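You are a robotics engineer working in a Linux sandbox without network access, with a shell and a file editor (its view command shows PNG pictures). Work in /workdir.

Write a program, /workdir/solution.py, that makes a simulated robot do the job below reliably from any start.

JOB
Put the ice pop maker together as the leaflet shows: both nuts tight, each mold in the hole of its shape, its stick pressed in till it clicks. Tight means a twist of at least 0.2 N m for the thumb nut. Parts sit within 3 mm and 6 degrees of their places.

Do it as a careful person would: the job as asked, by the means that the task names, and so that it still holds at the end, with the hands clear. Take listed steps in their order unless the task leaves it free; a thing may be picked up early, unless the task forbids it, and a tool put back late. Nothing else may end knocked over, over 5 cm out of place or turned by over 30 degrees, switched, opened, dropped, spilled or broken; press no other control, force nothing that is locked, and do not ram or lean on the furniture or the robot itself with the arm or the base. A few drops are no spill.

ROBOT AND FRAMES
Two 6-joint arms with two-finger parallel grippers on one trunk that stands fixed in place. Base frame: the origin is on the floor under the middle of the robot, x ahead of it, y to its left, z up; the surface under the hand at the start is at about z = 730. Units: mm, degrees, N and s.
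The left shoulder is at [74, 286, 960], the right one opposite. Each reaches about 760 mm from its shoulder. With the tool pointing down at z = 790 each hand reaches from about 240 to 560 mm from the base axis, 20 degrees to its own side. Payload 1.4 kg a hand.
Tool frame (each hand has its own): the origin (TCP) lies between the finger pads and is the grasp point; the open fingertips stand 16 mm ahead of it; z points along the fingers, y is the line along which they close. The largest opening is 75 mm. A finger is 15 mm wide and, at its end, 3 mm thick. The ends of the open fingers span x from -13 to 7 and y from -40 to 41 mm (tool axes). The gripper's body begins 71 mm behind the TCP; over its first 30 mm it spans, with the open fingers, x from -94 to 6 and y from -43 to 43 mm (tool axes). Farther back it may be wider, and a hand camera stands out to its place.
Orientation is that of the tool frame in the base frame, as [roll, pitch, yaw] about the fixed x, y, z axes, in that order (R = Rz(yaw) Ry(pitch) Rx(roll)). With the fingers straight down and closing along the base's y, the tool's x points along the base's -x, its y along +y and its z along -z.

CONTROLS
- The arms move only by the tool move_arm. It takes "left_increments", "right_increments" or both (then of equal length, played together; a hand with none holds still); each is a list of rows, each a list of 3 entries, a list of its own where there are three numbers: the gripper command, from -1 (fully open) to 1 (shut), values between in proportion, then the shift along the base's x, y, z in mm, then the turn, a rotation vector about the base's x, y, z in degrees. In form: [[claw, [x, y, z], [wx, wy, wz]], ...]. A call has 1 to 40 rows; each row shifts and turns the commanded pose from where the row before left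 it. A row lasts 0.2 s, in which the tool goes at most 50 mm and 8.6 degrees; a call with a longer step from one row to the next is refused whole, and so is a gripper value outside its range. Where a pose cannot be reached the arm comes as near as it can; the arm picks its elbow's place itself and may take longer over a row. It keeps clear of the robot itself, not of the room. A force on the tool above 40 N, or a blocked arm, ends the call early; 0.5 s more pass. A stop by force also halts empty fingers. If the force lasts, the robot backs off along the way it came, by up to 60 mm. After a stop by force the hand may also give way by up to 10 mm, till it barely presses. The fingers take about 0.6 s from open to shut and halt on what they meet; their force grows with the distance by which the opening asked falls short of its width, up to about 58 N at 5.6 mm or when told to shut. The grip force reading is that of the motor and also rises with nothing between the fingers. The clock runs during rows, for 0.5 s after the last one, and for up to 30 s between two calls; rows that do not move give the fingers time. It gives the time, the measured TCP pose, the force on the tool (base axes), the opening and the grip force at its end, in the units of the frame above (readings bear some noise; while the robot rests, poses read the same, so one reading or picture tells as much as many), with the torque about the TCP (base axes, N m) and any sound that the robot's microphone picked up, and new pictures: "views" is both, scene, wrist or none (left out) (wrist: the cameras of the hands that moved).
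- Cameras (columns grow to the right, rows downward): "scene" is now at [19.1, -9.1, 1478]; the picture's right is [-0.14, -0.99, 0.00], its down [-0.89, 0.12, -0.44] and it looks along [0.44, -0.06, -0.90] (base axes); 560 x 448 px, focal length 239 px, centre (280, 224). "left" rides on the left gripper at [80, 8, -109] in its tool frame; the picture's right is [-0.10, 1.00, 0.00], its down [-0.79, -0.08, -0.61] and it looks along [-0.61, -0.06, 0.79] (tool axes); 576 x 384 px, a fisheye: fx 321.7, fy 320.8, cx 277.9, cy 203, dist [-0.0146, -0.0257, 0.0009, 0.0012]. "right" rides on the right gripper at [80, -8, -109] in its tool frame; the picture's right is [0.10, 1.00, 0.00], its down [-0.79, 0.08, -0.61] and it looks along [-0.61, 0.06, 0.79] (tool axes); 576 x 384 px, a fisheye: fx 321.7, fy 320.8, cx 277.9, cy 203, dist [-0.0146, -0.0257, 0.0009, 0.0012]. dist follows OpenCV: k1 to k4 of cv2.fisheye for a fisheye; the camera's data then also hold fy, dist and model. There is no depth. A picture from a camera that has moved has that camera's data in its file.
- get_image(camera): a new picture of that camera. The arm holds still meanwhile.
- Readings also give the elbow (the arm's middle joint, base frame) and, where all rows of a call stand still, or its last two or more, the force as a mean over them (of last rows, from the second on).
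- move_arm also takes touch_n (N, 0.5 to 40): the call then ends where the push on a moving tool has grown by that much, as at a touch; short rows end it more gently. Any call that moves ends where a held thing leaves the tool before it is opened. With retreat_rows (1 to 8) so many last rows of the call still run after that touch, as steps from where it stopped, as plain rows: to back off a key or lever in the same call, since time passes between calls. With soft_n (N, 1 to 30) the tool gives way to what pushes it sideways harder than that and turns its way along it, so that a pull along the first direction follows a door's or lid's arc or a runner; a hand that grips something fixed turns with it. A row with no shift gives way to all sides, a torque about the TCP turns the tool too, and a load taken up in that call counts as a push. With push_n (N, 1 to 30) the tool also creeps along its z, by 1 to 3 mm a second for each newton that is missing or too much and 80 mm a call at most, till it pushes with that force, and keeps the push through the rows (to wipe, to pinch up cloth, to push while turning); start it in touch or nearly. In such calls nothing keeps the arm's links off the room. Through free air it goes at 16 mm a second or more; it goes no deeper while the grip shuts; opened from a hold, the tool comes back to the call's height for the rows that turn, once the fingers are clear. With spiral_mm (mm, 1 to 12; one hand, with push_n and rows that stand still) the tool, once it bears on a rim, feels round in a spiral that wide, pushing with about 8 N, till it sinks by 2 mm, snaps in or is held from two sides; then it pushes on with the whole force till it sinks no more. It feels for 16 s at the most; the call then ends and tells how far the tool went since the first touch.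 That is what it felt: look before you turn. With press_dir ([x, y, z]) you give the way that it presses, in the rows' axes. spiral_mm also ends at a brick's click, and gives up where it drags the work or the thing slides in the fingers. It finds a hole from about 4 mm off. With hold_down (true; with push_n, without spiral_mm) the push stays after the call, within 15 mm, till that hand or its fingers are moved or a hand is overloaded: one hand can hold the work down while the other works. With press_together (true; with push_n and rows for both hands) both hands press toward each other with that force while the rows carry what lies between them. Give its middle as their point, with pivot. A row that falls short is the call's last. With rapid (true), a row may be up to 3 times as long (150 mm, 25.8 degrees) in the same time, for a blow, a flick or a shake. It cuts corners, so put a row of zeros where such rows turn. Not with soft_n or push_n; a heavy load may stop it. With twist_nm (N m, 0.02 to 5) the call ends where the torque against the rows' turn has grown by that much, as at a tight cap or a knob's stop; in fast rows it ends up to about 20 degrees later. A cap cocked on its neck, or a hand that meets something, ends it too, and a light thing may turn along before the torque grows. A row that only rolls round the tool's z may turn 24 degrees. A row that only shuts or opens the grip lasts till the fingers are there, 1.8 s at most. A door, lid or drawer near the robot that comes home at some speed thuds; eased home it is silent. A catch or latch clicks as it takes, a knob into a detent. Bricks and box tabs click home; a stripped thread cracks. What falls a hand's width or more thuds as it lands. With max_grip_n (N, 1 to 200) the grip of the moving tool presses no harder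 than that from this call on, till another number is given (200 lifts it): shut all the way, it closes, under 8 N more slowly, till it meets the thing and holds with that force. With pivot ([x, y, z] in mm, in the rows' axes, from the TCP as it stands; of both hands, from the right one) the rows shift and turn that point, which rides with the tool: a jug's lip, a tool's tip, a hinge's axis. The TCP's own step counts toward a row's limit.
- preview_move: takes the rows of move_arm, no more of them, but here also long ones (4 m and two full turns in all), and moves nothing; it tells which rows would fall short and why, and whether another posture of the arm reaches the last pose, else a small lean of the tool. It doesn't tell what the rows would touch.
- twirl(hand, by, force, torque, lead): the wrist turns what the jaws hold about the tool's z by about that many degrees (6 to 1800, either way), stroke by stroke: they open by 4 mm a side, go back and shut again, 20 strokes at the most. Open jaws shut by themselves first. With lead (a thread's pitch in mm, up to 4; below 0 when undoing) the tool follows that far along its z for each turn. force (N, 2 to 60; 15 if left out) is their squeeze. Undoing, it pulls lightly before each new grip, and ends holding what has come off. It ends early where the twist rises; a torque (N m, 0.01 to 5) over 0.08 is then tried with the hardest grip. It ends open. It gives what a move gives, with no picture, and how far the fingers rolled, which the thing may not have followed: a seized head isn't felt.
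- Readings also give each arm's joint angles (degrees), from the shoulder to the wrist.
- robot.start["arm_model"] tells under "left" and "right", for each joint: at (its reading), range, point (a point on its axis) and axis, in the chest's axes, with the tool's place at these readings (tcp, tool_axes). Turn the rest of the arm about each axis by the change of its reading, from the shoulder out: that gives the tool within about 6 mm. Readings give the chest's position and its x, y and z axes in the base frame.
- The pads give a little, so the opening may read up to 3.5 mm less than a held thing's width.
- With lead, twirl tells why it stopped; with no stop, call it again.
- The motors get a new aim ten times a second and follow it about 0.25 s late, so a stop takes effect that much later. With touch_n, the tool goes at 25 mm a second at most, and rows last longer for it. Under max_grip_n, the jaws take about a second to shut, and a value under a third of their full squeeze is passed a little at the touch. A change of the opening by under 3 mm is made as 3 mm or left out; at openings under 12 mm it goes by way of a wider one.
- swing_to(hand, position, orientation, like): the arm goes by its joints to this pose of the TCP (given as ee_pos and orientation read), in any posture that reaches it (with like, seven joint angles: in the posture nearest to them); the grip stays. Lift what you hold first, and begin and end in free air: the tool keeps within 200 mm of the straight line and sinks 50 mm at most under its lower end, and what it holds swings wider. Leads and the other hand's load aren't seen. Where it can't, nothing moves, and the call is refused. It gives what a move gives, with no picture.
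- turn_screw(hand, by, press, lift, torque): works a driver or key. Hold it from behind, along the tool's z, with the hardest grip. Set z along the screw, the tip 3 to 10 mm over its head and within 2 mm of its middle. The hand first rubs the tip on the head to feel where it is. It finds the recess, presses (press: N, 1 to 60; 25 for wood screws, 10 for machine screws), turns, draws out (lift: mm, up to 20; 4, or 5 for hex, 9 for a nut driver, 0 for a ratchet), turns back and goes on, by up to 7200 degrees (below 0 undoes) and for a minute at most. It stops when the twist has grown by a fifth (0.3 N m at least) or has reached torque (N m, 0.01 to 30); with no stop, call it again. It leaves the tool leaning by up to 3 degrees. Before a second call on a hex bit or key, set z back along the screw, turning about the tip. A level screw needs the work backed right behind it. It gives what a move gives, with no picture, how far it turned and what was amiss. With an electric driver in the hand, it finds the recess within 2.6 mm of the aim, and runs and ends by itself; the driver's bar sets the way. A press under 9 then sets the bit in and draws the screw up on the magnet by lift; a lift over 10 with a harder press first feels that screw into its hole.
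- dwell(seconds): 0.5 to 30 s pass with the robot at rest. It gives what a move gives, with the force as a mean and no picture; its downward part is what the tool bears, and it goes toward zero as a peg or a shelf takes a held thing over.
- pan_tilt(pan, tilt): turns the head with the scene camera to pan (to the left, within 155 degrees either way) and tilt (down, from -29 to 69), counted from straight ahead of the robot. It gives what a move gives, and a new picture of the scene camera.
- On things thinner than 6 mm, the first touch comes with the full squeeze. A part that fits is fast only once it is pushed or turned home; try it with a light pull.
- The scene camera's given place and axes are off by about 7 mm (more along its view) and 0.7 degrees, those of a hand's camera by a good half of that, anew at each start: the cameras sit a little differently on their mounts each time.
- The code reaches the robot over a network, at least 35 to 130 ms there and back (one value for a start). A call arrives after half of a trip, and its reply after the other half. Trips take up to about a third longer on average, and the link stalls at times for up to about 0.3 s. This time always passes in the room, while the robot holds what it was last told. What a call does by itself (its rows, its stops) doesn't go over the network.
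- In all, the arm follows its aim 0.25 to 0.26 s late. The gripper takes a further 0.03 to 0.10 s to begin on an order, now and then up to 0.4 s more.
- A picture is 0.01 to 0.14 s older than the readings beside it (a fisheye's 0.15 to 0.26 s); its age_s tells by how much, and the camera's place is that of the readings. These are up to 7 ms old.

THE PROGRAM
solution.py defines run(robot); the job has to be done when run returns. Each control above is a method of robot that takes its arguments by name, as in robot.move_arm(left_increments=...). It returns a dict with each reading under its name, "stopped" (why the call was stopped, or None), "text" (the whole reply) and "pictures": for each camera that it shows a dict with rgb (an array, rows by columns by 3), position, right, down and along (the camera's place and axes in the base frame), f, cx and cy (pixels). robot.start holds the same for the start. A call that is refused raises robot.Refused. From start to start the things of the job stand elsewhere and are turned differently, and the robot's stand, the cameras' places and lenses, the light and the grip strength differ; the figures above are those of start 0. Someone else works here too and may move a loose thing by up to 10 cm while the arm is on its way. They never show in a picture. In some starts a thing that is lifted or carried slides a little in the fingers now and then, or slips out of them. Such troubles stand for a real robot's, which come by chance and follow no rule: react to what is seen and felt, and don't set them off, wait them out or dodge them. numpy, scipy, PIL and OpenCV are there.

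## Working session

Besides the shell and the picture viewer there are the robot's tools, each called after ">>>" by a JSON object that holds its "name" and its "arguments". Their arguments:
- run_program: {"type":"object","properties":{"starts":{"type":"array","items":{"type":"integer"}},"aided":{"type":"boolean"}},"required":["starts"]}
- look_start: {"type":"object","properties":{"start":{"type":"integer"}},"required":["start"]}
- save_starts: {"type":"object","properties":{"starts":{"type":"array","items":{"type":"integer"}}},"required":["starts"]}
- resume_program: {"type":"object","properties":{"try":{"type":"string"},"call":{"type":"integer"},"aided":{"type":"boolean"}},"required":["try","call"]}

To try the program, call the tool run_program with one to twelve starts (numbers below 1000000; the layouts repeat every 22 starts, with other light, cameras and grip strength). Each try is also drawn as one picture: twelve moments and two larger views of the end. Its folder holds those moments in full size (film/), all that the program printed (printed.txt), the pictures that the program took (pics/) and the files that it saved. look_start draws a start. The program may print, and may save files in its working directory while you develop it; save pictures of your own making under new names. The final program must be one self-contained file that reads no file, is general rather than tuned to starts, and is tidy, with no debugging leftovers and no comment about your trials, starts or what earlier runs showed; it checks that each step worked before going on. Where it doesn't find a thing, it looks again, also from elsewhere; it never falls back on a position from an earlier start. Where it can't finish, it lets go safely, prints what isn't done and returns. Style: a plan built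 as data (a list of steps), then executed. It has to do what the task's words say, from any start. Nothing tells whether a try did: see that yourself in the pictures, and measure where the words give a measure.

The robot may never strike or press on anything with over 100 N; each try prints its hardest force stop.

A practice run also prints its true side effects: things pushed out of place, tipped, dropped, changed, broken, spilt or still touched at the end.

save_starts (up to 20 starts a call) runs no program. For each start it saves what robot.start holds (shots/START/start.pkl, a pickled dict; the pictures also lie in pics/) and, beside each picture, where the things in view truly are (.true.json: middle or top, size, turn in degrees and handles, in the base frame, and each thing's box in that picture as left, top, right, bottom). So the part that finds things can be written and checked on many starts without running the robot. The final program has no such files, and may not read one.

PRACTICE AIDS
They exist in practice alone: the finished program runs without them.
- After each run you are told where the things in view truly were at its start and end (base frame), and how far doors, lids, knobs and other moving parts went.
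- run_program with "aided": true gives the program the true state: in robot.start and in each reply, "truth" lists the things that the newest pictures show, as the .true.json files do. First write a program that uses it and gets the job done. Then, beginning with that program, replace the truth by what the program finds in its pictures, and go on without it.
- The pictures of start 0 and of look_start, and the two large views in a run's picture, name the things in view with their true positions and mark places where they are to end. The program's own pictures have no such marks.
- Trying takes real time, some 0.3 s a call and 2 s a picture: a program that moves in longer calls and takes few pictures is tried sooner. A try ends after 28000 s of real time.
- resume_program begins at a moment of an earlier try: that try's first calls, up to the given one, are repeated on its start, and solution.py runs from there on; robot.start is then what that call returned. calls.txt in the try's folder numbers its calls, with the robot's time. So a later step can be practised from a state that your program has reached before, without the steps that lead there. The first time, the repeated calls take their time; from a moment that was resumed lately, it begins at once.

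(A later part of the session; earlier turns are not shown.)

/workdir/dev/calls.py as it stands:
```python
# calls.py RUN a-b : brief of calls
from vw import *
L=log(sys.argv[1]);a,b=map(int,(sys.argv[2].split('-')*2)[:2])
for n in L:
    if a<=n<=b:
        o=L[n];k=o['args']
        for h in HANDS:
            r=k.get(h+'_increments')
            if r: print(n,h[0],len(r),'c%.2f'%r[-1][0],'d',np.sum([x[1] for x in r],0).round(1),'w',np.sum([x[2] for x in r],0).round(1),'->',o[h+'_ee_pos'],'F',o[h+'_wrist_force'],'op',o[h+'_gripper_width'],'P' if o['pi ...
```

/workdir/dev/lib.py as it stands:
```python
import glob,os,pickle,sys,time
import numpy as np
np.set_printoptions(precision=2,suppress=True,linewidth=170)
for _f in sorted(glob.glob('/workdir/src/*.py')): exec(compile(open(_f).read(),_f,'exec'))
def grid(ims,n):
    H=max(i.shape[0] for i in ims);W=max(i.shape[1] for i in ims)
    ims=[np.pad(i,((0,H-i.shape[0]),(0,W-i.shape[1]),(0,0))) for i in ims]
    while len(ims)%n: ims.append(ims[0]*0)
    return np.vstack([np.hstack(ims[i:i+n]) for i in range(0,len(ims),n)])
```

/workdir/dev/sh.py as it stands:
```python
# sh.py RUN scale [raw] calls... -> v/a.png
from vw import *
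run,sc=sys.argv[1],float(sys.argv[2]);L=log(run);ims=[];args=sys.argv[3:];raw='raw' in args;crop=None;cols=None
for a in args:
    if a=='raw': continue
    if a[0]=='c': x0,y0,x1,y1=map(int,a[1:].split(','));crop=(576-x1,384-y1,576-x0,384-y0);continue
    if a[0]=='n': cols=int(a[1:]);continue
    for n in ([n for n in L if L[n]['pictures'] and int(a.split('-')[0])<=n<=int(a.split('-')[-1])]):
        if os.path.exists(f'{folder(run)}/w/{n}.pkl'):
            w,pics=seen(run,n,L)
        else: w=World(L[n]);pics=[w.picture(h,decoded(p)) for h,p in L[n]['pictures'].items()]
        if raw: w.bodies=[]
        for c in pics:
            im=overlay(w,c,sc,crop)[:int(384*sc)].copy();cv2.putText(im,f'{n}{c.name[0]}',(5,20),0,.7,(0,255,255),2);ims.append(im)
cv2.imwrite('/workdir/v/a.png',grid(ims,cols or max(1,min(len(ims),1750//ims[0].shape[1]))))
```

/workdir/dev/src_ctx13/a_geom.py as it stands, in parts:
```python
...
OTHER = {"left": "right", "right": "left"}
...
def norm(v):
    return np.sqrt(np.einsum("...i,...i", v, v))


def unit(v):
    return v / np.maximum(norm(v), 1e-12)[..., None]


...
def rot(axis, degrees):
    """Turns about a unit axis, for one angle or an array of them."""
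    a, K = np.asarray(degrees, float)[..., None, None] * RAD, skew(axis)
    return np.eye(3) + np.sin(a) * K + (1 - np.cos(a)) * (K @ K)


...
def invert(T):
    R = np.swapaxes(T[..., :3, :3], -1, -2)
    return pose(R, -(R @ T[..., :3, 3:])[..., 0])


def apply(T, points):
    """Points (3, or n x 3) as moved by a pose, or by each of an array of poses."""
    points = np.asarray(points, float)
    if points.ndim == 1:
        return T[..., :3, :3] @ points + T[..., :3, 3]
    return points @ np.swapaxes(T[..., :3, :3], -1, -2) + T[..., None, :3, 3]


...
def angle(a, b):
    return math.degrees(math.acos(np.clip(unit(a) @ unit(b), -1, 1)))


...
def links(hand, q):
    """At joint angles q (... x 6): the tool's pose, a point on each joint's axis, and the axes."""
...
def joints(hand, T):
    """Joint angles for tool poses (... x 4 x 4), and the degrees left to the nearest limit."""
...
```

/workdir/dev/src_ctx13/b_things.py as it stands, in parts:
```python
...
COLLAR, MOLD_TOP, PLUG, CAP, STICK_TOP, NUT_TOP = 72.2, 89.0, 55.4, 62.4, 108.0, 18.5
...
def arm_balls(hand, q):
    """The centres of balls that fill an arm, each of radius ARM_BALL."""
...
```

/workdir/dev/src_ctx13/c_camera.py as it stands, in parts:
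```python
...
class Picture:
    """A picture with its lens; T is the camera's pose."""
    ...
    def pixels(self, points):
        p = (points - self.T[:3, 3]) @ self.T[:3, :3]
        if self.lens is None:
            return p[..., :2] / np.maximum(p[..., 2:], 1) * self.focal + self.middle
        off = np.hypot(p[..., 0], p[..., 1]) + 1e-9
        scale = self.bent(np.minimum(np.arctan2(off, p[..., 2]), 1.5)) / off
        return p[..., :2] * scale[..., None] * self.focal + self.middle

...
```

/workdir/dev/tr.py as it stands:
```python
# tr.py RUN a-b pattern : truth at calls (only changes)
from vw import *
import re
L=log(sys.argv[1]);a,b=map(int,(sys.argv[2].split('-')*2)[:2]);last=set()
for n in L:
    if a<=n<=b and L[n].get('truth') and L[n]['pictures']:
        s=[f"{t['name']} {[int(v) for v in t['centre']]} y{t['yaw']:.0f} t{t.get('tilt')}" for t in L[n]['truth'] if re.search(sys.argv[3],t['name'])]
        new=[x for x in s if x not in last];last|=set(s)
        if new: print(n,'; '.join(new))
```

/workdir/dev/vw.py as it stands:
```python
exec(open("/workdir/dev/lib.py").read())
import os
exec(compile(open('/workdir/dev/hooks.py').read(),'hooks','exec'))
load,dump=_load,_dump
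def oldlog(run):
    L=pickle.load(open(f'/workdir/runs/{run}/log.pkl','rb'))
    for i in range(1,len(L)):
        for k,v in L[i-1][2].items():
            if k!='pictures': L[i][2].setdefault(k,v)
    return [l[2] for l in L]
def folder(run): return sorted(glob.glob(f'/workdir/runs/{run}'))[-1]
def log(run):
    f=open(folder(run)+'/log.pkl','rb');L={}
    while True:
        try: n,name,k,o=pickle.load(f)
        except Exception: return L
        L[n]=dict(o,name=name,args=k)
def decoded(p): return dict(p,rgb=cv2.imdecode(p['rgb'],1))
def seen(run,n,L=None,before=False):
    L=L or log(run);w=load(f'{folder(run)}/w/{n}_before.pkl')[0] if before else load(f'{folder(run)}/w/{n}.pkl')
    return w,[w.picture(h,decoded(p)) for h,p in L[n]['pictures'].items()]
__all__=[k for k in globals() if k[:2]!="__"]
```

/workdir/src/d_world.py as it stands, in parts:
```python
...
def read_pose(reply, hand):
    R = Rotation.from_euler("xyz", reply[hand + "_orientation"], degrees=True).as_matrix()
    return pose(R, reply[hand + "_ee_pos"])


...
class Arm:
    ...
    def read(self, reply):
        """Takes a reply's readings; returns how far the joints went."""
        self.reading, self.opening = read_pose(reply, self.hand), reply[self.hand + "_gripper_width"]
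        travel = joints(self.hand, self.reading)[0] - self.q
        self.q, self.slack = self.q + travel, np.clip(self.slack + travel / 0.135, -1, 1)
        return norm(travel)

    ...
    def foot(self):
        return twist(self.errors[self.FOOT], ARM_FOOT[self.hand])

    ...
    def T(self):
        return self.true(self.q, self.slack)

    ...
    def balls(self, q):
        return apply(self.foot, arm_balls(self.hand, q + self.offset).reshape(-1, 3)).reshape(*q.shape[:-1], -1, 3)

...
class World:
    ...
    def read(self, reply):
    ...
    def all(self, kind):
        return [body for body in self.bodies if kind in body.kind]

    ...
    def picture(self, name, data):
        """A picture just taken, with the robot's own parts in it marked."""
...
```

View /workdir/v/a.png

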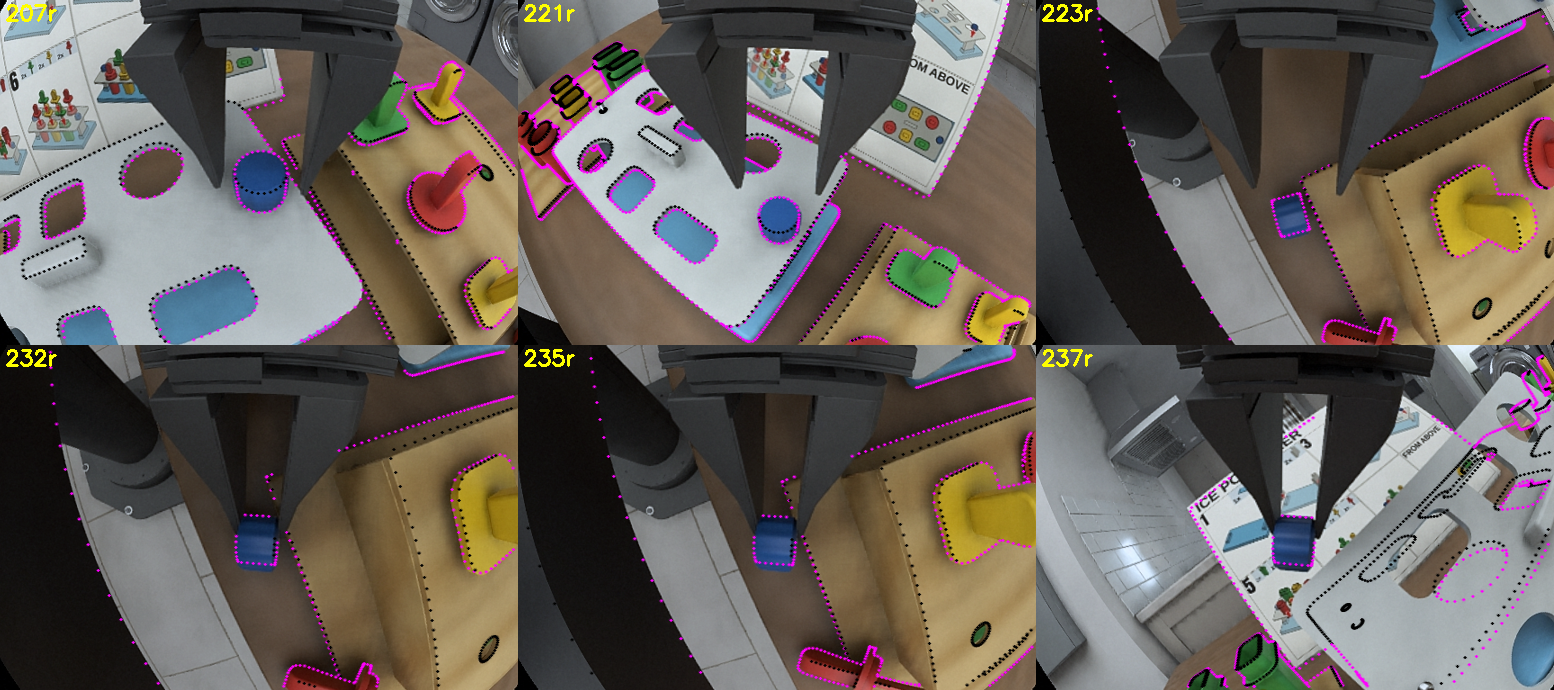

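View /workdir/runs/040_start65/film/01_282s.png

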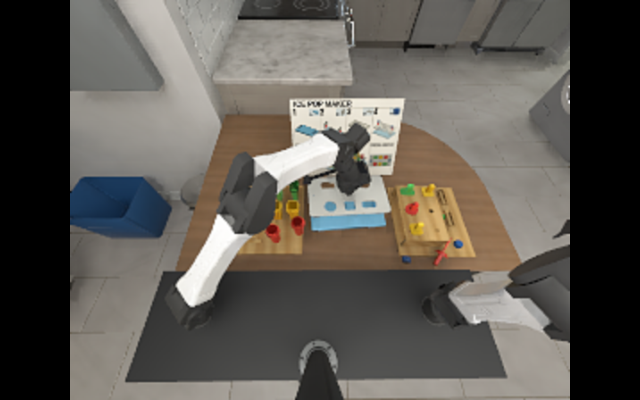

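```bash
cd /workdir/dev; cat > t111.py <<'EOF'
from vw import *
import pickle
L=pickle.load(open('/workdir/runs/006_start0/log.pkl','rb'));print(len(L),type(L[12]),[type(x) for x in L[12]] if isinstance(L[12],(list,tuple)) else L[12].keys())
ims=[]
for n in (12,14,16,19,21,23):
    o=L[n][-1] if isinstance(L[n],(list,tuple)) else L[n]
    if not o.get('pictures'): o=L[n+1][-1]
    p=dict(o['pictures']['left']);im=p['rgb'];p['rgb']=cv2.imdecode(im,1) if im.ndim<3 else im
    c=Picture('left',p);im=(255*(p['rgb'][...,::-1]/255.)**.6).astype(np.uint8).copy()
    q=joints('right',read_pose(o,'right'))[0];B=arm_balls('right',q);T,pts,ax=links('right',q)
    for b in B[-7:]:
        u=c.pixels(b[None])[0];r=320*44/norm(b-c.T[:3,3]) if hasattr(c,'T') else 5
        cv2.circle(im,tuple(u.astype(int).tolist()),int(r),(0,0,255),1)
    ims.append(im[::-1,::-1])
cv2.imwrite('/workdir/v/b.png',np.vstack([np.hstack(ims[:3]),np.hstack(ims[3:])]))
EOF
python3 t111.py; sed -n 1,60p ../src/c_camera.py
```

```text
46 <class 'tuple'> [<class 'str'>, <class 'dict'>, <class 'dict'>]
# ------------------------------------------------------------------ pictures and edges

# For each colour: a feature that is high on it (u and v are red less green and green less blue,
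# as shares of their sum), the least value that it has on the thing, and its least drop at the outline.
COLOURS = {
    "red": (lambda u, v, light: u - 0.6 * abs(v), 0.12, 0.08),
    "green": (lambda u, v, light: np.minimum(-u, v), 0.06, 0.07),
    "yellow": (lambda u, v, light: v - 0.3 * u.clip(0) + 2 * (u + 0.02).clip(None, 0), 0.165, 0.06),
    "blue": (lambda u, v, light: 0.6 * u.clip(None, 0) - v, 0.06, 0.04),
    "sky": (lambda u, v, light: -u - 2 * v.clip(0), 0.06, 0.05),
    "white": (lambda u, v, light: 0.3 * np.minimum(light, 0.35) - abs(u) - 0.4 * abs(v), 0.048, 0.022),
    "wood": (lambda u, v, light: v - 0.5 * abs(u) + 0.04 * light, 0.068, 0.03),
    "dark": (lambda u, v, light: -0.4 * light - abs(u) - abs(v), -0.26, 0.06),
}
FAR = 1e5


def feature(colour, rgb):
    red, green, blue = np.moveaxis(rgb, -1, 0)
    total = red + green + blue + 12
    return COLOURS[colour][0]((red - green) / total, (green - blue) / total, total / 777)


def ramp(value, low, high):
    return np.clip((value - low) / (high - low), 0, 1)


def sample(image, pixels, how=cv2.INTER_LINEAR):
    """The image's values at an array of pixels (rows x columns x 2)."""
    return cv2.remap(image, pixels.astype(np.float32), None, how, borderMode=cv2.BORDER_REPLICATE)


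class Picture:
    """A picture with its lens; T is the camera's pose."""

    def __init__(self, name, data):
        self.name, self.rgb = name, data["rgb"].astype(np.float32)
        self.focal = np.array([data["f"], data.get("fy", data["f"])])
        self.middle = np.array([data["cx"], data["cy"]])
        self.lens = data.get("dist")
        self.size = np.array(self.rgb.shape[1::-1])
        R = Rotation.from_matrix(np.c_[data["right"], data["down"], data["along"]]).as_matrix()
        self.told = self.T = pose(R, data["position"])
        self.cover = np.full(self.rgb.shape[:2], FAR, np.float32)

    def bent(self, a):
        k, square = self.lens, a * a
        return a * (1 + square * (k[0] + square * (k[1] + square * (k[2] + square * k[3]))))

    def pixels(self, points):
        p = (points - self.T[:3, 3]) @ self.T[:3, :3]
        if self.lens is None:
            return p[..., :2] / np.maximum(p[..., 2:], 1) * self.focal + self.middle
        off = np.hypot(p[..., 0], p[..., 1]) + 1e-9
        scale = self.bent(np.minimum(np.arctan2(off, p[..., 2]), 1.5)) / off
        return p[..., :2] * scale[..., None] * self.focal + self.middle

    def rays(self, pixels):
        flat = (pixels - self.middle) / self.focal
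        if self.lens is None:Traceback (most recent call last):
  File "/workdir/dev/t111.py", line 10, in <module>
    q=joints('right',read_pose(o,'right'))[0];B=arm_balls('right',q);T,pts,ax=links('right',q)
                     ~~~~~~~~~^^^^^^^^^^^
  File "/workdir/src/d_world.py", line 9, in read_pose
    R = Rotation.from_euler("xyz", reply[hand + "_orientation"], degrees=True).as_matrix()
                                   ~~~~~^^^^^^^^^^^^^^^^^^^^^^^
KeyError: 'right_orientation'
```

```bash
cd /workdir/dev; cat > t111.py <<'EOF'
from vw import *
import glob,re
ims=[]
for f in sorted(glob.glob('/workdir/runs/040_start*/out.txt')):
    run=f.split('/')[-2];t=open(f).read();ns=[int(x) for x in re.findall(r'\[(\d+)\] hand_over \[',t)]
    if not ns: continue
    L=log(run)
    for n0 in ns:
      for n in range(n0,n0+16):
        if not os.path.exists(f'{folder(run)}/w/{n}.pkl'): continue
        w=load(f'{folder(run)}/w/{n}.pkl')
        for h,p in L[n]['pictures'].items():
            p=dict(p)
            if p['rgb'].ndim<3: p['rgb']=cv2.imdecode(p['rgb'],1)
            c=w.picture(h,p);a=w.arms[OTHER[h]];B=a.balls(a.q)[-6:];u=c.pixels(B[-3][None])[0]
            d=B[-3]-c.T[:3,3]
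            if not(70<u[0]<500 and 60<u[1]<330 and d@c.T[:3,2]>0 and norm(d)<420): continue
            ax=a.foot[:3,:3]@links(a.hand,a.q+a.offset)[2][4]
            im=(255*(p['rgb'][...,::-1]/255.)**.6).astype(np.uint8).copy()
            for b in B:
                for R in (np.eye(3),):
                    e=unit(b-c.T[:3,3]);x=unit(np.cross(e,Z));ring_=b+44*(rot(e,np.arange(0,360,10))@x)
                    cv2.polylines(im,[c.pixels(ring_).astype(np.int32)],True,(0,0,255),1)
            ims.append((abs(unit(d)@ax),run,n,im[::-1,::-1].copy()))
    if len(ims)>12: break
ims.sort(key=lambda x:x[0]);print([(round(x[0],2),x[1],x[2]) for x in ims])
s=[x[3] for x in ims[:6]];s+=[s[0]*0]*(6-len(s))
cv2.imwrite('/workdir/v/b.png',np.vstack([np.hstack(s[:3]),np.hstack(s[3:])]))
EOF
python3 t111.py
```

```text
[(np.float64(0.01), '040_start44', 740), (np.float64(0.03), '040_start58', 962), (np.float64(0.03), '040_start48', 825), (np.float64(0.05), '040_start44', 871), (np.float64(0.06), '040_start49', 747), (np.float64(0.09), '040_start48', 767), (np.float64(0.1), '040_start58', 824), (np.float64(0.1), '040_start44', 806), (np.float64(0.14), '040_start55', 825), (np.float64(0.2), '040_start57', 803), (np.float64(0.21), '040_start58', 734), (np.float64(0.23), '040_start58', 885), (np.float64(0.47), '040_start54', 840)]
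```

View /workdir/v/b.png

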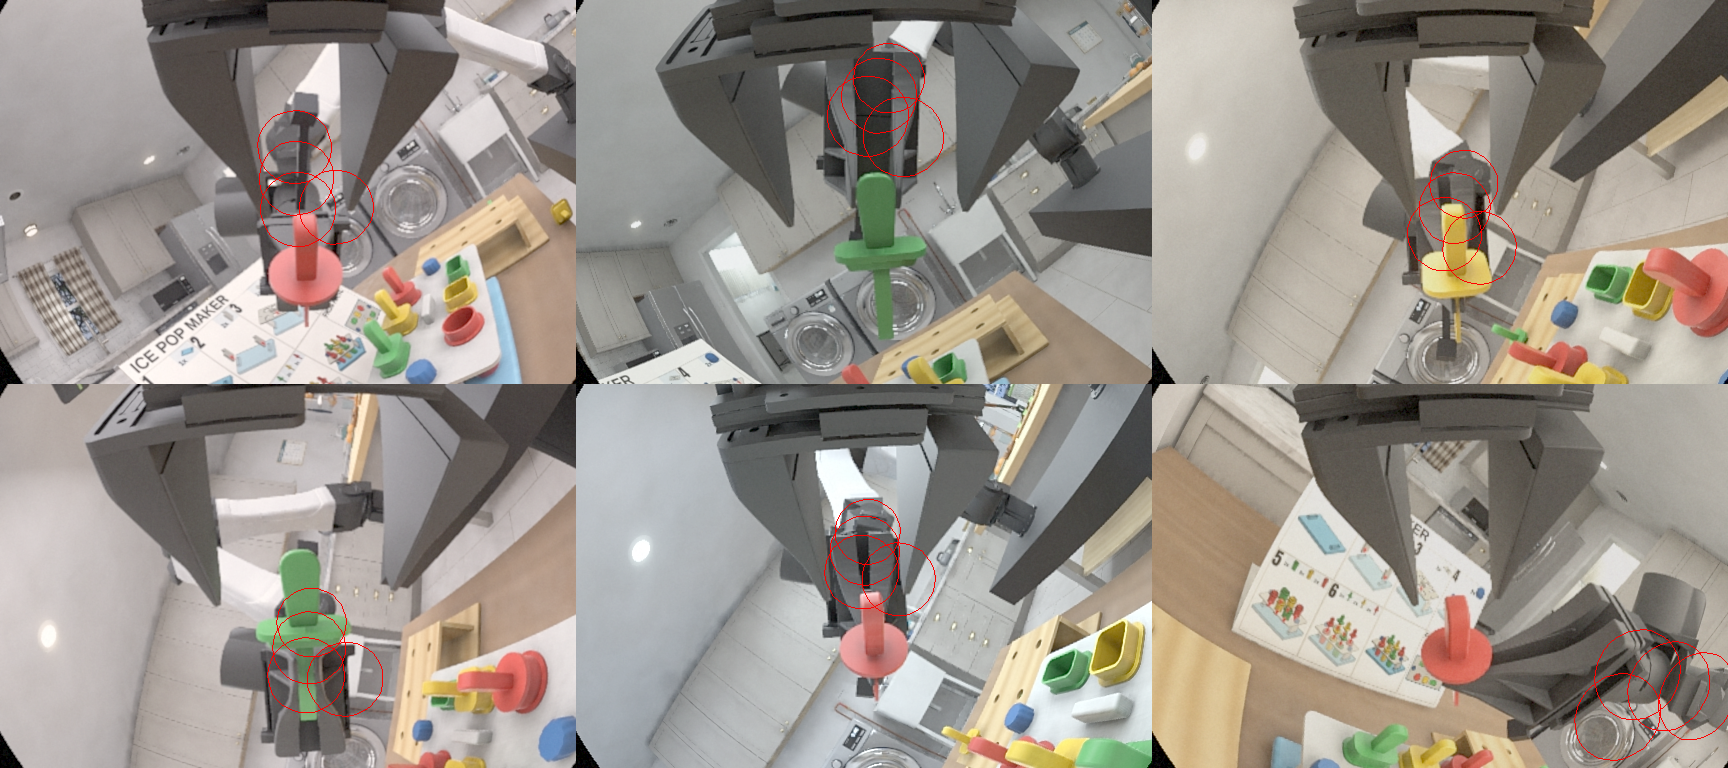

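```bash
cd /workdir/dev; export OMP_NUM_THREADS=1 OPENBLAS_NUM_THREADS=1; python3 - <<'EOF'
import pickle
s=pickle.load(open('/workdir/shots/0/start.pkl','rb'));print(s['arm_model']['left']['point'][4:],s['arm_model']['left']['axis'][5])
EOF
cat > t112.py <<'EOF'
from vw import *
L=log('040_start78');o=L[241];r=o['args']['right_increments'];p=np.array(L[240]['right_ee_pos'])
for k,x in enumerate(r): p=p+x[1];print(k+1,p.round(),round(norm(x[1])),round(norm(x[2]),1),end=' | ')
print(o['right_ee_pos'],o['right_gripper_width'],o['time'],L[240]['time'])
EOF
python3 t112.py; python3 tr.py 040_start78 229-260 "nut"; grep -l "slipped out" ../runs/0[234]*/out.txt | while read f; do echo $f $(grep -m1 "slipped out" $f); done
```

```text
[[311.7, 53.3, 237.8], [340.1, 25.5, 164.0], [311.9, 52.8, 128.5]] [0.7142, -0.6999, 0.0049]
1 [ 319. -508.  790.] 2 1.9 | 2 [ 320. -509.  794.] 5 5.3 | 3 [ 323. -510.  800.] 7 7.0 | 4 [ 326. -512.  807.] 7 7.0 | 5 [ 329. -514.  814.] 8 6.9 | 6 [ 333. -515.  821.] 9 6.9 | 7 [ 337. -517.  829.] 9 6.8 | 8 [ 341. -519.  838.] 10 6.7 | 9 [ 346. -521.  848.] 11 6.7 | 10 [ 351. -523.  858.] 11 6.6 | 11 [ 357. -524.  868.] 12 6.5 | 12 [ 363. -525.  880.] 13 6.5 | 13 [ 369. -525.  892.] 13 6.4 | 14 [ 376. -525.  904.] 14 6.3 | 15 [ 383. -525.  917.] 15 6.3 | 16 [ 390. -523.  930.] 15 6.2 | 17 [ 395. -522.  940.] 11 4.3 | 18 [ 396. -522.  944.] 4 1.4 | 19 [ 400. -517.  943.] 6 1.9 | 20 [ 410. -503.  940.] 17 5.1 | 21 [ 423. -484.  936.] 23 6.9 | 22 [ 435. -464.  933.] 23 6.9 | 23 [ 445. -443.  929.] 24 6.9 | 24 [ 455. -422.  925.] 24 6.9 | 25 [ 463. -399.  921.] 24 6.9 | 26 [ 471. -376.  917.] 25 6.9 | 27 [ 477. -352.  913.] 25 6.9 | 28 [ 481. -328.  908.] 25 6.9 | 29 [ 484. -303.  904.] 25 6.8 | 30 [ 485. -278.  900.] 26 6.8 | 31 [ 485. -252.  895.] 26 6.8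 | 32 [ 484. -226.  891.] 26 6.8 | 33 [ 480. -200.  887.] 27 6.8 | 34 [ 475. -175.  883.] 27 6.8 | 35 [ 468. -149.  878.] 27 6.7 | 36 [ 459. -123.  874.] 27 6.7 | 37 [449. -98. 870.] 28 6.7 | 38 [437. -73. 866.] 28 6.6 | 39 [428. -57. 863.] 19 4.6 | 40 [425. -51. 862.] 6 1.5 | [396.5, -519.0, 942.0] 0.0 531.2 523.7
229 thumb nut [438, -278, 834] y155 t0
231 thumb nut [315, -520, 747] y-90 t0
240 thumb nut [314, -521, 774] y-88 t0
247 thumb nut [400, -1230, 13] y37 t90
../runs/028_start1/out.txt place near round mold, attempt 1: the round mold has slipped out of the left hand
../runs/029_start16/out.txt While recovering: the square stick has slipped out of the right hand
../runs/029_start6/out.txt While recovering: the round stick has slipped out of the right hand
../runs/035_start34/out.txt place near square mold, attempt 2: the square mold has slipped out of the right hand
../runs/038_start27/out.txt screw left nut, attempt 1: the nut has slipped out of the right hand
../runs/040_start65/out.txt While recovering: the nut has slipped out of the right hand
../runs/040_start78/out.txt screw left nut, attempt 1: the nut has slipped out of the right hand
```

```bash
cd /workdir/dev; export OMP_NUM_THREADS=1 OPENBLAS_NUM_THREADS=1; grep -E "flat stick (#|depth)|pressing|blocked" ../runs/040_start62/out.txt | awk '/plug far flat stick #2/,0' | cut -c1-110 | head -50; python3 tr.py 040_start62 636-1235 "flat|plate" | cut -c1-250 | head -30;  python3 calls.py 040_start62 689-737 | cut -c1-150
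```

```text
== [908] t=1750.8 cpu=188 plug far flat stick #2
  [908] pressing -> left t15 w27.0
  [930] stopped: stopped in row 5 (left hand): the arm was blocked (hand on something outside); the commanded 
  [931] drive -> flat stick depth 23 force 30 clicked False
== [934] t=1795.8 cpu=190 plug far flat stick #3
  [934] pressing -> left t16 w27.0
  [960] stopped: stopped in row 5 (left hand): the arm was blocked (hand on something outside); the commanded 
  [961] drive -> flat stick depth 23 force 30 clicked False
== [964] t=1836.9 cpu=191 plug far flat stick #4
  [964] pressing -> left t16 w27.0
  [987] stopped: stopped in row 5 (left hand): the arm was blocked (hand on something outside); the commanded 
  [988] drive -> flat stick depth 23 force 30 clicked False
== [991] t=1874.5 cpu=192 plug far flat stick #5
  [991] pressing -> left t31 w27.0
  [1013] stopped: stopped in row 6 (left hand): the arm was blocked (hand on something outside); the commanded
  [1014] drive -> flat stick depth 23 force 26 clicked False
== [1016] t=1910.1 cpu=193 plug far flat stick #6
  [1016] pressing -> left t15 w27.0
  [1036] stopped: stopped in row 4 (left hand): the arm was blocked (hand on something outside); the commanded
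  [1037] drive -> flat stick depth 23 force 30 clicked False
== [1040] t=1946.6 cpu=194 plug far flat stick #7
  [1040] pressing -> left t26 w27.0
  [1060] stopped: stopped in row 6 (left hand): the arm was blocked (hand on something outside); the commanded
  [1061] drive -> flat stick depth 23 force 30 clicked False
== [1064] t=1981.7 cpu=195 plug far flat stick #8
  [1064] pressing -> left t9 w27.0
  [1086] stopped: stopped in row 5 (left hand): the arm was blocked (hand on something outside); the commanded
  [1087] drive -> flat stick depth 22 force 30 clicked False
== [1090] t=2018.4 cpu=196 plug far flat stick #9
  [1090] pressing -> left t14 w27.0
  [1114] stopped: stopped in row 5 (left hand): the arm was blocked (hand on something outside); the commanded
  [1115] drive -> flat stick depth 23 force 30 clicked False
== [1118] t=2056.9 cpu=197 plug far flat stick #10
  [1118] pressing -> right t34 w27.0
  [1140] stopped: stopped in row 6 (right hand): the arm was blocked (hand on something outside); the commande
  [1141] drive -> flat stick depth 23 force 22 clicked False
== [1143] t=2100.8 cpu=199 plug far flat stick #11
  [1143] pressing -> left t20 w27.0
  [1168] stopped: stopped in row 5 (left hand): the arm was blocked (hand on something outside); the commanded
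  [1169] drive -> flat stick depth 23 force 30 clicked False
== [1172] t=2152.7 cpu=201 plug far flat stick #12
  [1172] pressing -> right t26 w27.0
  [1197] stopped: stopped in row 3 (right hand): the arm was blocked (hand on something outside); the commande
  [1198] drive -> flat stick depth 22 force 26 clicked False
== [1201] t=2201.9 cpu=203 plug far flat stick #13
  [1201] pressing -> left t11 w27.0
  [1221] stopped: stopped in row 5 (left hand): the arm was blocked (hand on something outside); the commanded
  [1222] drive -> flat stick depth 23 force 30 clicked False
== [1225] t=2245.6 cpu=204 plug far flat stick #14
  [1225] pressing -> left t14 w17.0
636 mold plate [439, -14, 831] y-90 t0; flat mold [397, -81, 797] y-89 t0; flat mold [482, 51, 797] y90 t0
673 flat mold [481, 51, 799] y91 t0
689 mold plate [440, -14, 831] y-90 t0; flat mold [483, 52, 797] y90 t0
709 flat mold [398, -81, 797] y-90 t0
738 flat mold [397, -81, 797] y-90 t0; flat mold [482, 52, 797] y90 t0
933 flat mold [482, 52, 797] y89 t0
1039 flat mold [481, 52, 797] y90 t0
1063 flat mold [482, 53, 797] y90 t0
1089 flat mold [481, 53, 797] y90 t0
1200 flat mold [481, 52, 797] y91 t0
689 r 1 c0.14 d [0. 0. 0.] w [0. 0. 0.] -> [432.2, 50.8, 936.4] F [1.1, 1.1, 0.1] op 32.1 P  
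690 r 28 c0.14 d [-251.1 -552.3  114.1] w [  9.1  23.1 -57.8] -> [180.9, -502.8, 1054.4] F [1.7, -1.1, 0.2] op 32.1   
691 l 24 c0.28 d [ 280.3 -457.4 -113.4] w [  0.8  -5.2 -58.1] -> [463.6, 42.2, 947.9] F [-0.9, 1.2, 0.3] op 28.2   
692 l 1 c0.28 d [0. 0. 0.] w [0. 0. 0.] -> [463.5, 41.9, 948.0] F [-0.7, 0.6, -0.3] op 28.2 P  
693 l 4 c0.28 d [  8.6   4.5 -26.2] w [0.3 0.1 0.8] -> [473.5, 45.3, 925.3] F [0.3, -0.2, 0.4] op 28.2   
694 l 2 c0.28 d [ 0.3 -1.7 -5.9] w [ 0.3  0.1 -0.3] -> [473.5, 43.8, 918.2] F [-0.1, 0.1, 0.9] op 28.2   
695 l 7 c0.28 d [  7.9   1.4 -25.8] w [-0.   0.1 -0.1] -> [481.7, 43.5, 894.2] F [-0.5, -0.1, 0.9] op 28.2   
696 l 2 c0.28 d [0.  0.7 3.2] w [-0.1 -0.1 -0.3] -> [481.5, 44.4, 894.1] F [-1.7, 0.3, 0.1] op 28.2   
697 l 3 c0.28 d [ 0.  0. -4.] w [0. 0. 0.] -> [482.0, 44.5, 892.0] F [0.8, 0.6, 2.1] op 28.2   
698 l 3 c0.28 d [ 0. -0. -4.] w [0. 0. 0.] -> [482.9, 44.3, 891.9] F [2.6, -1.8, 3.5] op 28.2   
699 l 4 c0.28 d [-6.5  2.4 -8.5] w [ 0.8  1.9 -0.1] -> [481.7, 44.6, 891.2] F [-1.1, 2.1, 2.8] op 28.2   
700 l 4 c0.28 d [-6.6  2.5 -8.8] w [ 0.8  1.9 -0.1] -> [481.1, 43.9, 890.8] F [2.1, 0.2, 6.6] op 28.2   
701 l 4 c0.28 d [-6.8  2.6 -8.2] w [ 0.8  1.9 -0.1] -> [480.5, 43.0, 890.2] F [1.2, -0.9, 7.0] op 28.2   
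702 l 4 c0.28 d [-6.9  2.7 -8.1] w [ 0.8  1.9 -0.1] -> [480.0, 43.6, 889.6] F [-1.0, -0.6, 8.4] op 28.2   
703 l 4 c0.28 d [-7.   2.8 -7.8] w [ 0.8  1.9 -0.1] -> [479.2, 43.4, 888.8] F [-0.1, 0.5, 11.3] op 28.2   
704 l 4 c0.28 d [-7.2  2.9 -7.7] w [ 0.8  1.9 -0.1] -> [474.9, 43.7, 887.3] F [1.6, -0.6, 13.2] op 28.2   
705 l 4 c0.28 d [-7.4  3.1 -8.1] w [ 0.8  1.9 -0.1] -> [470.5, 43.3, 885.3] F [0.4, 0.4, 15.3] op 28.2   
706 l 4 c0.28 d [-7.5  3.2 -8.3] w [ 0.8  1.9 -0.1] -> [466.2, 44.4, 875.9] F [2.1, -0.2, 14.7] op 28.3   
707 l 6 c0.28 d [ 55.8 -22.3  53.2] w [ -6.7 -14.9   0.9] -> [476.2, 45.7, 877.4] F [-0.5, 0.3, 1.6] op 28.3   
708 l 9 c0.28 d [-15.9  -2.7  59.4] w [-0.4 -0.4 -0.2] -> [466.8, 45.5, 925.9] F [-0.2, 0.3, -0.6] op 28.2   
709 l 1 c0.28 d [0. 0. 0.] w [0. 0. 0.] -> [466.9, 45.4, 926.0] F [0.6, -0.1, -0.1] op 28.2 P  
710 l 9 c0.28 d [-15.    0.9  48.2] w [-0.  -0.   0.1] -> [451.5, 44.4, 976.8] F [5.7, -4.0, 1.7] op 28.2   
711 l 4 c0.28 d [ -0.2   1.7 -46.4] w [-1.3  3.   0.6] -> [451.0, 45.9, 932.4] F [2.3, -1.0, 0.7] op 28.2   
712 l 1 c0.28 d [0. 0. 0.] w [0. 0. 0.] -> [451.0, 46.0, 932.3] F [0.4, -0.8, 0.3] op 28.2 P  
713 l 4 c0.28 d [  5.6   2.8 -24.3] w [ 0.5 -0.2  0.2] -> [456.5, 47.4, 913.6] F [-0.7, -0.6, 0.9] op 28.2   
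714 l 2 c0.28 d [ 1.1 -0.5 -8.8] w [ 0.5  0.  -0.3] -> [456.7, 46.9, 901.4] F [-4.6, 2.8, -1.1] op 28.2   
715 l 6 c0.28 d [  6.6   0.1 -24. ] w [-0.2  0.3 -0.1] -> [463.6, 47.6, 880.9] F [0.1, 0.1, -0.4] op 28.2   
716 l 2 c0.28 d [-0.5 -4.4  1.1] w [-0.1 -0.4 -0.7] -> [463.3, 45.2, 879.0] F [-1.9, 0.7, -0.2] op 28.2   
717 l 2 c0.28 d [-0.2 -0.8  4.7] w [-0.2 -0.4  0.4] -> [463.3, 43.7, 880.2] F [0.8, 0.2, 0.5] op 28.2   
718 l 2 c0.28 d [1.2 3.1 1.4] w [-0.4 -0.   0.6] -> [464.1, 45.3, 880.6] F [1.4, -0.6, 0.1] op 28.2   
719 l 3 c0.28 d [ 0.  0. -4.] w [0. 0. 0.] -> [464.2, 46.2, 878.8] F [0.8, -1.2, 0.6] op 28.2   
720 l 3 c0.28 d [ 0. -0. -4.] w [-0. -0.  0.] -> [464.4, 46.0, 876.0] F [1.5, -0.9, 0.9] op 28.2   
721 l 3 c0.28 d [ 0.   0.  -2.8] w [0. 0. 0.] -> [464.5, 45.7, 875.8] F [2.3, -2.0, 3.5] op 28.2   
722 l 4 c0.28 d [-6.5  2.7 -8.1] w [ 0.9  1.8 -0.1] -> [463.6, 45.6, 875.5] F [-1.4, 0.3, 2.0] op 28.2   
723 l 4 c0.28 d [-6.6  2.8 -7.9] w [ 0.9  1.8 -0.1] -> [463.3, 45.5, 875.0] F [0.6, -0.1, 4.7] op 28.2   
724 l 4 c0.28 d [-6.7  2.9 -7.8] w [ 0.9  1.8 -0.1] -> [462.7, 45.2, 874.4] F [2.2, 0.0, 8.0] op 28.2   
725 l 4 c0.28 d [-6.8  3.  -7.7] w [ 0.9  1.8 -0.1] -> [461.8, 44.8, 873.8] F [-0.2, 0.3, 7.7] op 28.2   
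726 l 4 c0.28 d [-6.9  3.1 -7.4] w [ 0.9  1.8 -0.1] -> [461.0, 44.7, 873.5] F [2.0, -0.7, 10.2] op 28.2   
727 l 4 c0.28 d [-7.   3.2 -6.8] w [ 0.9  1.8 -0.1] -> [460.1, 45.4, 872.5] F [2.3, -1.0, 12.9] op 28.2   
728 l 4 c0.28 d [-7.2  3.3 -7.2] w [ 0.9  1.8 -0.1] -> [459.3, 45.0, 872.1] F [1.9, -0.2, 14.6] op 28.2   
729 l 4 c0.28 d [-7.2  3.3 -6.3] w [ 0.9  1.8 -0.1] -> [458.9, 44.9, 871.6] F [0.9, 1.0, 16.0] op 28.2   
730 l 4 c0.28 d [-7.3  3.4 -6.1] w [ 0.9  1.8 -0.1] -> [458.1, 44.8, 870.5] F [3.2, -1.1, 18.8] op 28.2   
731 l 5 c0.28 d [-14.8   7.  -11.3] w [ 1.8  3.5 -0.2] -> [455.5, 45.3, 866.5] F [2.8, -1.4, 22.6] op 28.3   
732 l 3 c0.28 d [-0.7  0.4 -3.9] w [ 0.  0. -0.] -> [455.5, 45.4, 866.3] F [3.5, -1.2, 23.6] op 28.3   
733 l 5 c0.28 d [-14.9   7.2  -9.2] w [ 1.8  3.5 -0.1] -> [454.1, 45.0, 863.7] F [3.6, -1.5, 26.4] op 28.3   
734 l 3 c0.28 d [-0.5  0.3 -2.5] w [ 0.  0. -0.] -> [453.8, 45.5, 861.8] F [3.7, -0.8, 27.6] op 28.3   
735 l 5 c0.28 d [-15.4   7.6  -9.6] w [ 1.8  3.5 -0.1] -> [461.3, 44.7, 872.8] F [1.0, 0.5, 4.6] op 28.2   stopped in row 5 (left hand): 
736 l 2 c0.28 d [3.1 3.3 1.9] w [ 0.8 -0.   0.6] -> [462.1, 45.5, 873.0] F [-2.3, 1.3, 0.7] op 28.2   
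737 l 9 c0.28 d [-15.8  -0.3  56.2] w [-0.2 -0.2 -0.3] -> [441.1, 49.8, 913.4] F [-0.7, 1.3, -0.8] op 28.2   
```

```bash
cd /workdir/dev; export OMP_NUM_THREADS=1 OPENBLAS_NUM_THREADS=1; ls ../runs/040_start62/w | grep -E "^(6[5-9]|7[0-3]|9[0-9])[0-9].pkl" | tr '\n' ' '; python3 sh.py 040_start62 0.9 n3 686-740
```

```text
650.pkl 657.pkl 673.pkl 689.pkl 692.pkl 709.pkl 712.pkl 738.pkl 908.pkl 911.pkl 933.pkl 936.pkl 963.pkl 966.pkl 990.pkl 993.pkl 
```

View /workdir/v/a.png

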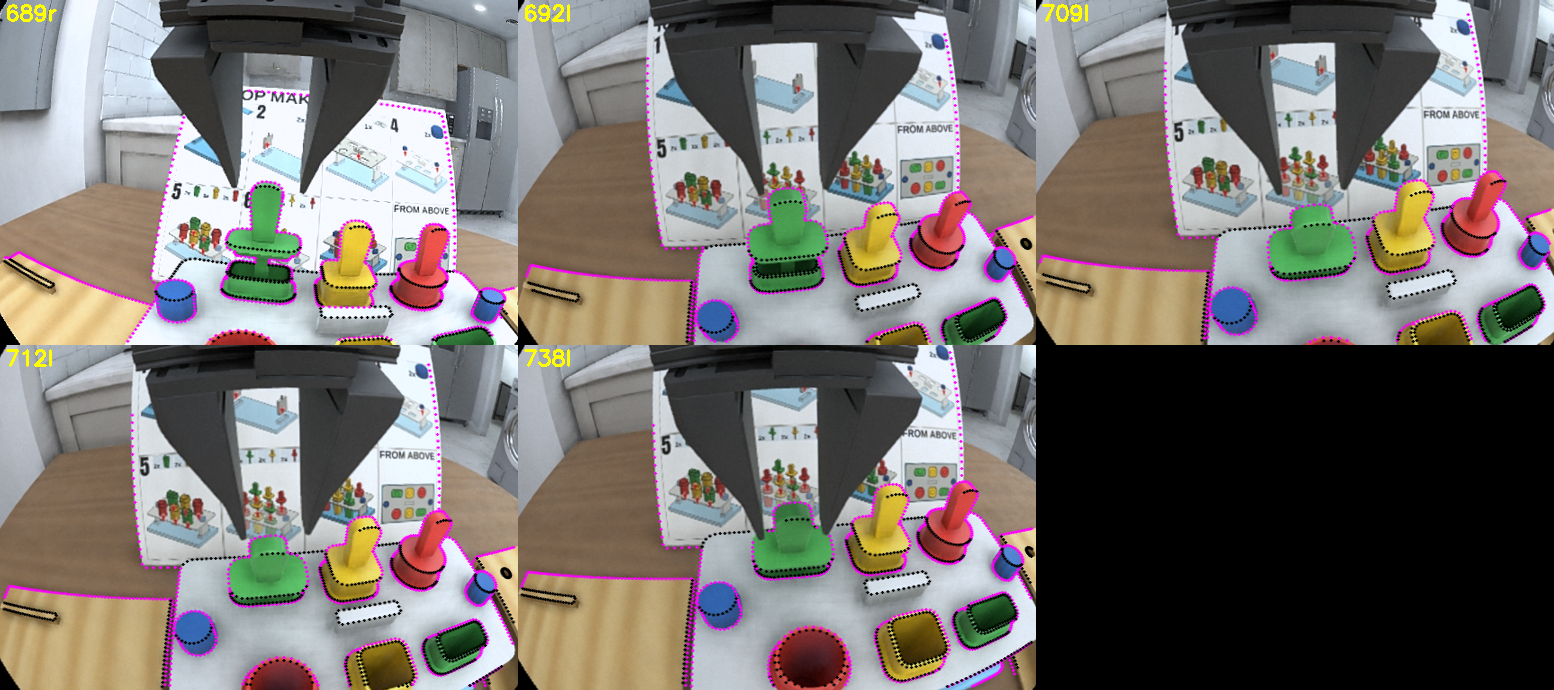

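```bash
cd /workdir/dev; export OMP_NUM_THREADS=1 OPENBLAS_NUM_THREADS=1; cat > t113.py <<'EOF'
from vw import *
import glob,re
run=sys.argv[1];a,b=map(int,sys.argv[2].split('-'))
for n in range(a,b+1):
    f=f'{folder(run)}/w/{n}.pkl'
    if not os.path.exists(f): continue
    w=load(f)
    for s in w.all('flat stick'):
        m=min(w.all('flat mold'),key=lambda m:norm(m.centre-s.centre))
        if norm(m.centre-s.centre)>90 or s.clicked or not s.evidence: continue
        T=invert(m.T)@s.T;ax=m.T[:3,:3]
        print(n,'held' if s.arm else '','tip',(s.T[:3,3]-m.T[:3,3]).round(1),'plug',(apply(s.T,PLUG*Z)-m.T[:3,3]).round(1),'z',s.T[:3,2].round(2),'lean',round(angle(T[:3,2],Z),1),f'{s.support:.2f}/{s.evidence:.0f}')
EOF
python3 t113.py 040_start62 640-1000; echo; grep -hE "flat stick depth|flat stick #|insert t" ../runs/040_start{44,48,49,53,54,55,57,58,60}/out.txt | awk '/flat stick #/{f=1;printf "\n%s ",$6 $7} f&&/insert t/{printf "%s ",$3;} f&&/depth/{printf "[d%s f%s %s] ",$7,$9,$11}' | cut -c1-150
```

```text
657 held tip [-1.  -0.2 71.1] plug [ -0.6   0.1 126.5] z [0.01 0.01 1.  ] lean 0.4 0.80/99
673 held tip [ 1.6 -0.9 51.3] plug [  0.7  -0.5 106.6] z [-0.02  0.01  1.  ] lean 1.1 0.80/86
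689  tip [ 2.  -1.1 49.8] plug [  0.1  -0.7 105.2] z [-0.03  0.01  1.  ] lean 2.0 0.83/93
692  tip [ 1.4 -1.2 49.9] plug [ -0.7  -0.8 105.2] z [-0.04  0.01  1.  ] lean 2.3 0.71/72
709  tip [ 2.8 -0.5 39.8] plug [-10.9   0.9  93.4] z [-0.25  0.03  0.97] lean 14.7 0.81/60
712  tip [ 3.2 -0.6 40.2] plug [-10.9   0.9  93.8] z [-0.25  0.03  0.97] lean 15.2 0.81/60
738  tip [ 0.9 -0.4 36.4] plug [-11.5   1.8  90.4] z [-0.22  0.04  0.97] lean 13.4 0.76/57
753  tip [ 1.8 -0.9 35.8] plug [-10.7   1.4  89.7] z [-0.23  0.04  0.97] lean 13.4 0.78/53
768  tip [ 3.1 -0.9 35.8] plug [-10.    1.3  89.6] z [-0.24  0.04  0.97] lean 13.8 0.65/69
784  tip [ 3.5 -0.7 36.3] plug [-9.9  1.4 90. ] z [-0.24  0.04  0.97] lean 14.2 0.68/76
791  tip [ 3.7 -0.8 36.6] plug [-9.9  1.1 90.3] z [-0.25  0.03  0.97] lean 14.2 0.63/74
793  tip [ 3.8 -0.8 36.6] plug [-9.8  1.1 90.3] z [-0.25  0.04  0.97] lean 14.3 0.82/46
807  tip [ 4.  -0.9 36.8] plug [-9.8  1.2 90.5] z [-0.25  0.04  0.97] lean 14.4 0.79/43
820  tip [ 4.  -0.9 36.9] plug [-9.8  0.9 90.5] z [-0.25  0.03  0.97] lean 14.4 0.87/60
830  tip [ 4.1 -0.8 37. ] plug [-9.8  1.  90.6] z [-0.25  0.03  0.97] lean 14.4 0.88/65
839  tip [ 4.1 -0.8 37.1] plug [-9.8  1.  90.7] z [-0.25  0.03  0.97] lean 14.4 0.86/57
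841  tip [ 4.3 -0.9 37.1] plug [-9.8  0.9 90.7] z [-0.25  0.03  0.97] lean 14.5 0.88/54
853  tip [ 4.3 -0.9 37.1] plug [-9.8  0.9 90.6] z [-0.25  0.03  0.97] lean 14.6 0.83/30
868  tip [ 4.2 -0.7 37.1] plug [-9.7  1.1 90.7] z [-0.25  0.03  0.97] lean 14.5 0.80/50
873 held tip [ 0.6 -1.5 70.4] plug [ -0.2  -0.1 125.7] z [-0.01  0.03  1.  ] lean 1.6 0.84/43
873  tip [ 4.2 -0.7 37.1] plug [-9.8  1.2 90.7] z [-0.25  0.03  0.97] lean 14.5 0.77/45
891 held tip [ 0.2 -0.2 33.3] plug [ 0.8 -0.4 88.7] z [ 0.01 -0.    1.  ] lean 0.8 0.86/38
891  tip [ 4.  -0.7 37.1] plug [-10.1   1.1  90.7] z [-0.25  0.03  0.97] lean 14.5 0.82/23
908  tip [ 3.9 -0.7 37.3] plug [-10.2   1.1  90.8] z [-0.26  0.03  0.97] lean 14.5 0.79/27
911  tip [ 2.5 -1.  37.4] plug [-11.2   1.1  91.1] z [-0.25  0.04  0.97] lean 14.2 0.84/60
933  tip [ 4.4 -0.9 37.9] plug [-10.3   1.2  91.3] z [-0.27  0.04  0.96] lean 15.3 0.82/54
936  tip [ 4.  -0.7 37.8] plug [-10.5   1.3  91.3] z [-0.26  0.04  0.96] lean 15.1 0.80/58
963  tip [ 4.7 -1.1 37.7] plug [-10.1   0.9  91. ] z [-0.27  0.04  0.96] lean 15.4 0.84/55
966  tip [ 4.2 -1.4 37.7] plug [-10.3   0.7  91.1] z [-0.26  0.04  0.96] lean 15.2 0.83/59
990  tip [ 4.8 -0.8 37.6] plug [-10.    0.9  91. ] z [-0.27  0.03  0.96] lean 15.4 0.82/55
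993  tip [ 4.3 -1.  37.3] plug [-10.1   0.7  90.7] z [-0.26  0.03  0.97] lean 14.9 0.86/70


farflat t30 [d34 f6 False] [d16 f26 False] [d19 f29 True] t15 t14 
nearflat t45 [d35 f14 False] [d15 f24 True] t43 t14 t15 t0 t2 t31 t30 t30 t15 t15 t30 t30 t29 
farflat t45 [d33 f0 False] [d16 f18 True] t15 t31 
nearflat t14 [d36 f20 False] [d12 f16 True] t30 t14 t15 t1 t3 t30 t29 t30 t15 t15 t31 t30 t45 
farflat t31 [d36 f14 False] [d14 f16 True] t15 t15 
nearflat t29 [d34 f18 False] [d12 f18 True] t29 t29 t30 t2 t1 t30 t45 t46 t15 t31 t46 t15 t30 
farflat t29 [d35 f18 False] [d14 f14 True] t29 t30 
nearflat t14 [d36 f20 False] [d10 f20 True] t14 t14 t30 t2 t0 t15 t30 t31 t16 t30 t30 t16 t29 
farflat t29 [d36 f20 False] [d19 f20 True] t26 t29 t13 t30 
nearflat t14 [d35 f14 False] [d14 f14 True] t14 t45 t13 t16 t1 t4 t30 t32 t30 t15 t15 t30 t30 t44 
farflat t31 [d35 f4 False] [d16 f20 True] t14 t30 
nearflat t29 [d37 f22 False] [d14 f26 False] [d18 f25 True] t12 t28 t30 t1 t1 t30 t46 t30 t15 t30 t30 t16 t30 
farflat t29 [d34 f14 False] [d19 f12 True] t14 t31 
nearflat t15 [d35 f14 False] [d12 f22 True] t15 t47 t13 t15 t2 t1 t30 t31 t31 t15 t15 t31 t30 t60 
farflat t45 [d35 f20 False] [d17 f24 False] [d20 f17 True] t15 t30 
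nearflat t45 [d33 f12 False] [d16 f12 True] t13 t29 t45 t3 t1 t15 t30 t45 t30 t46 t45 t30 t15 t15 
farflat t15 [d36 f0 False] [d12 f12 True] t15 
nearflat t15 [d34 f16 False] [d14 f18 True] t15 
```

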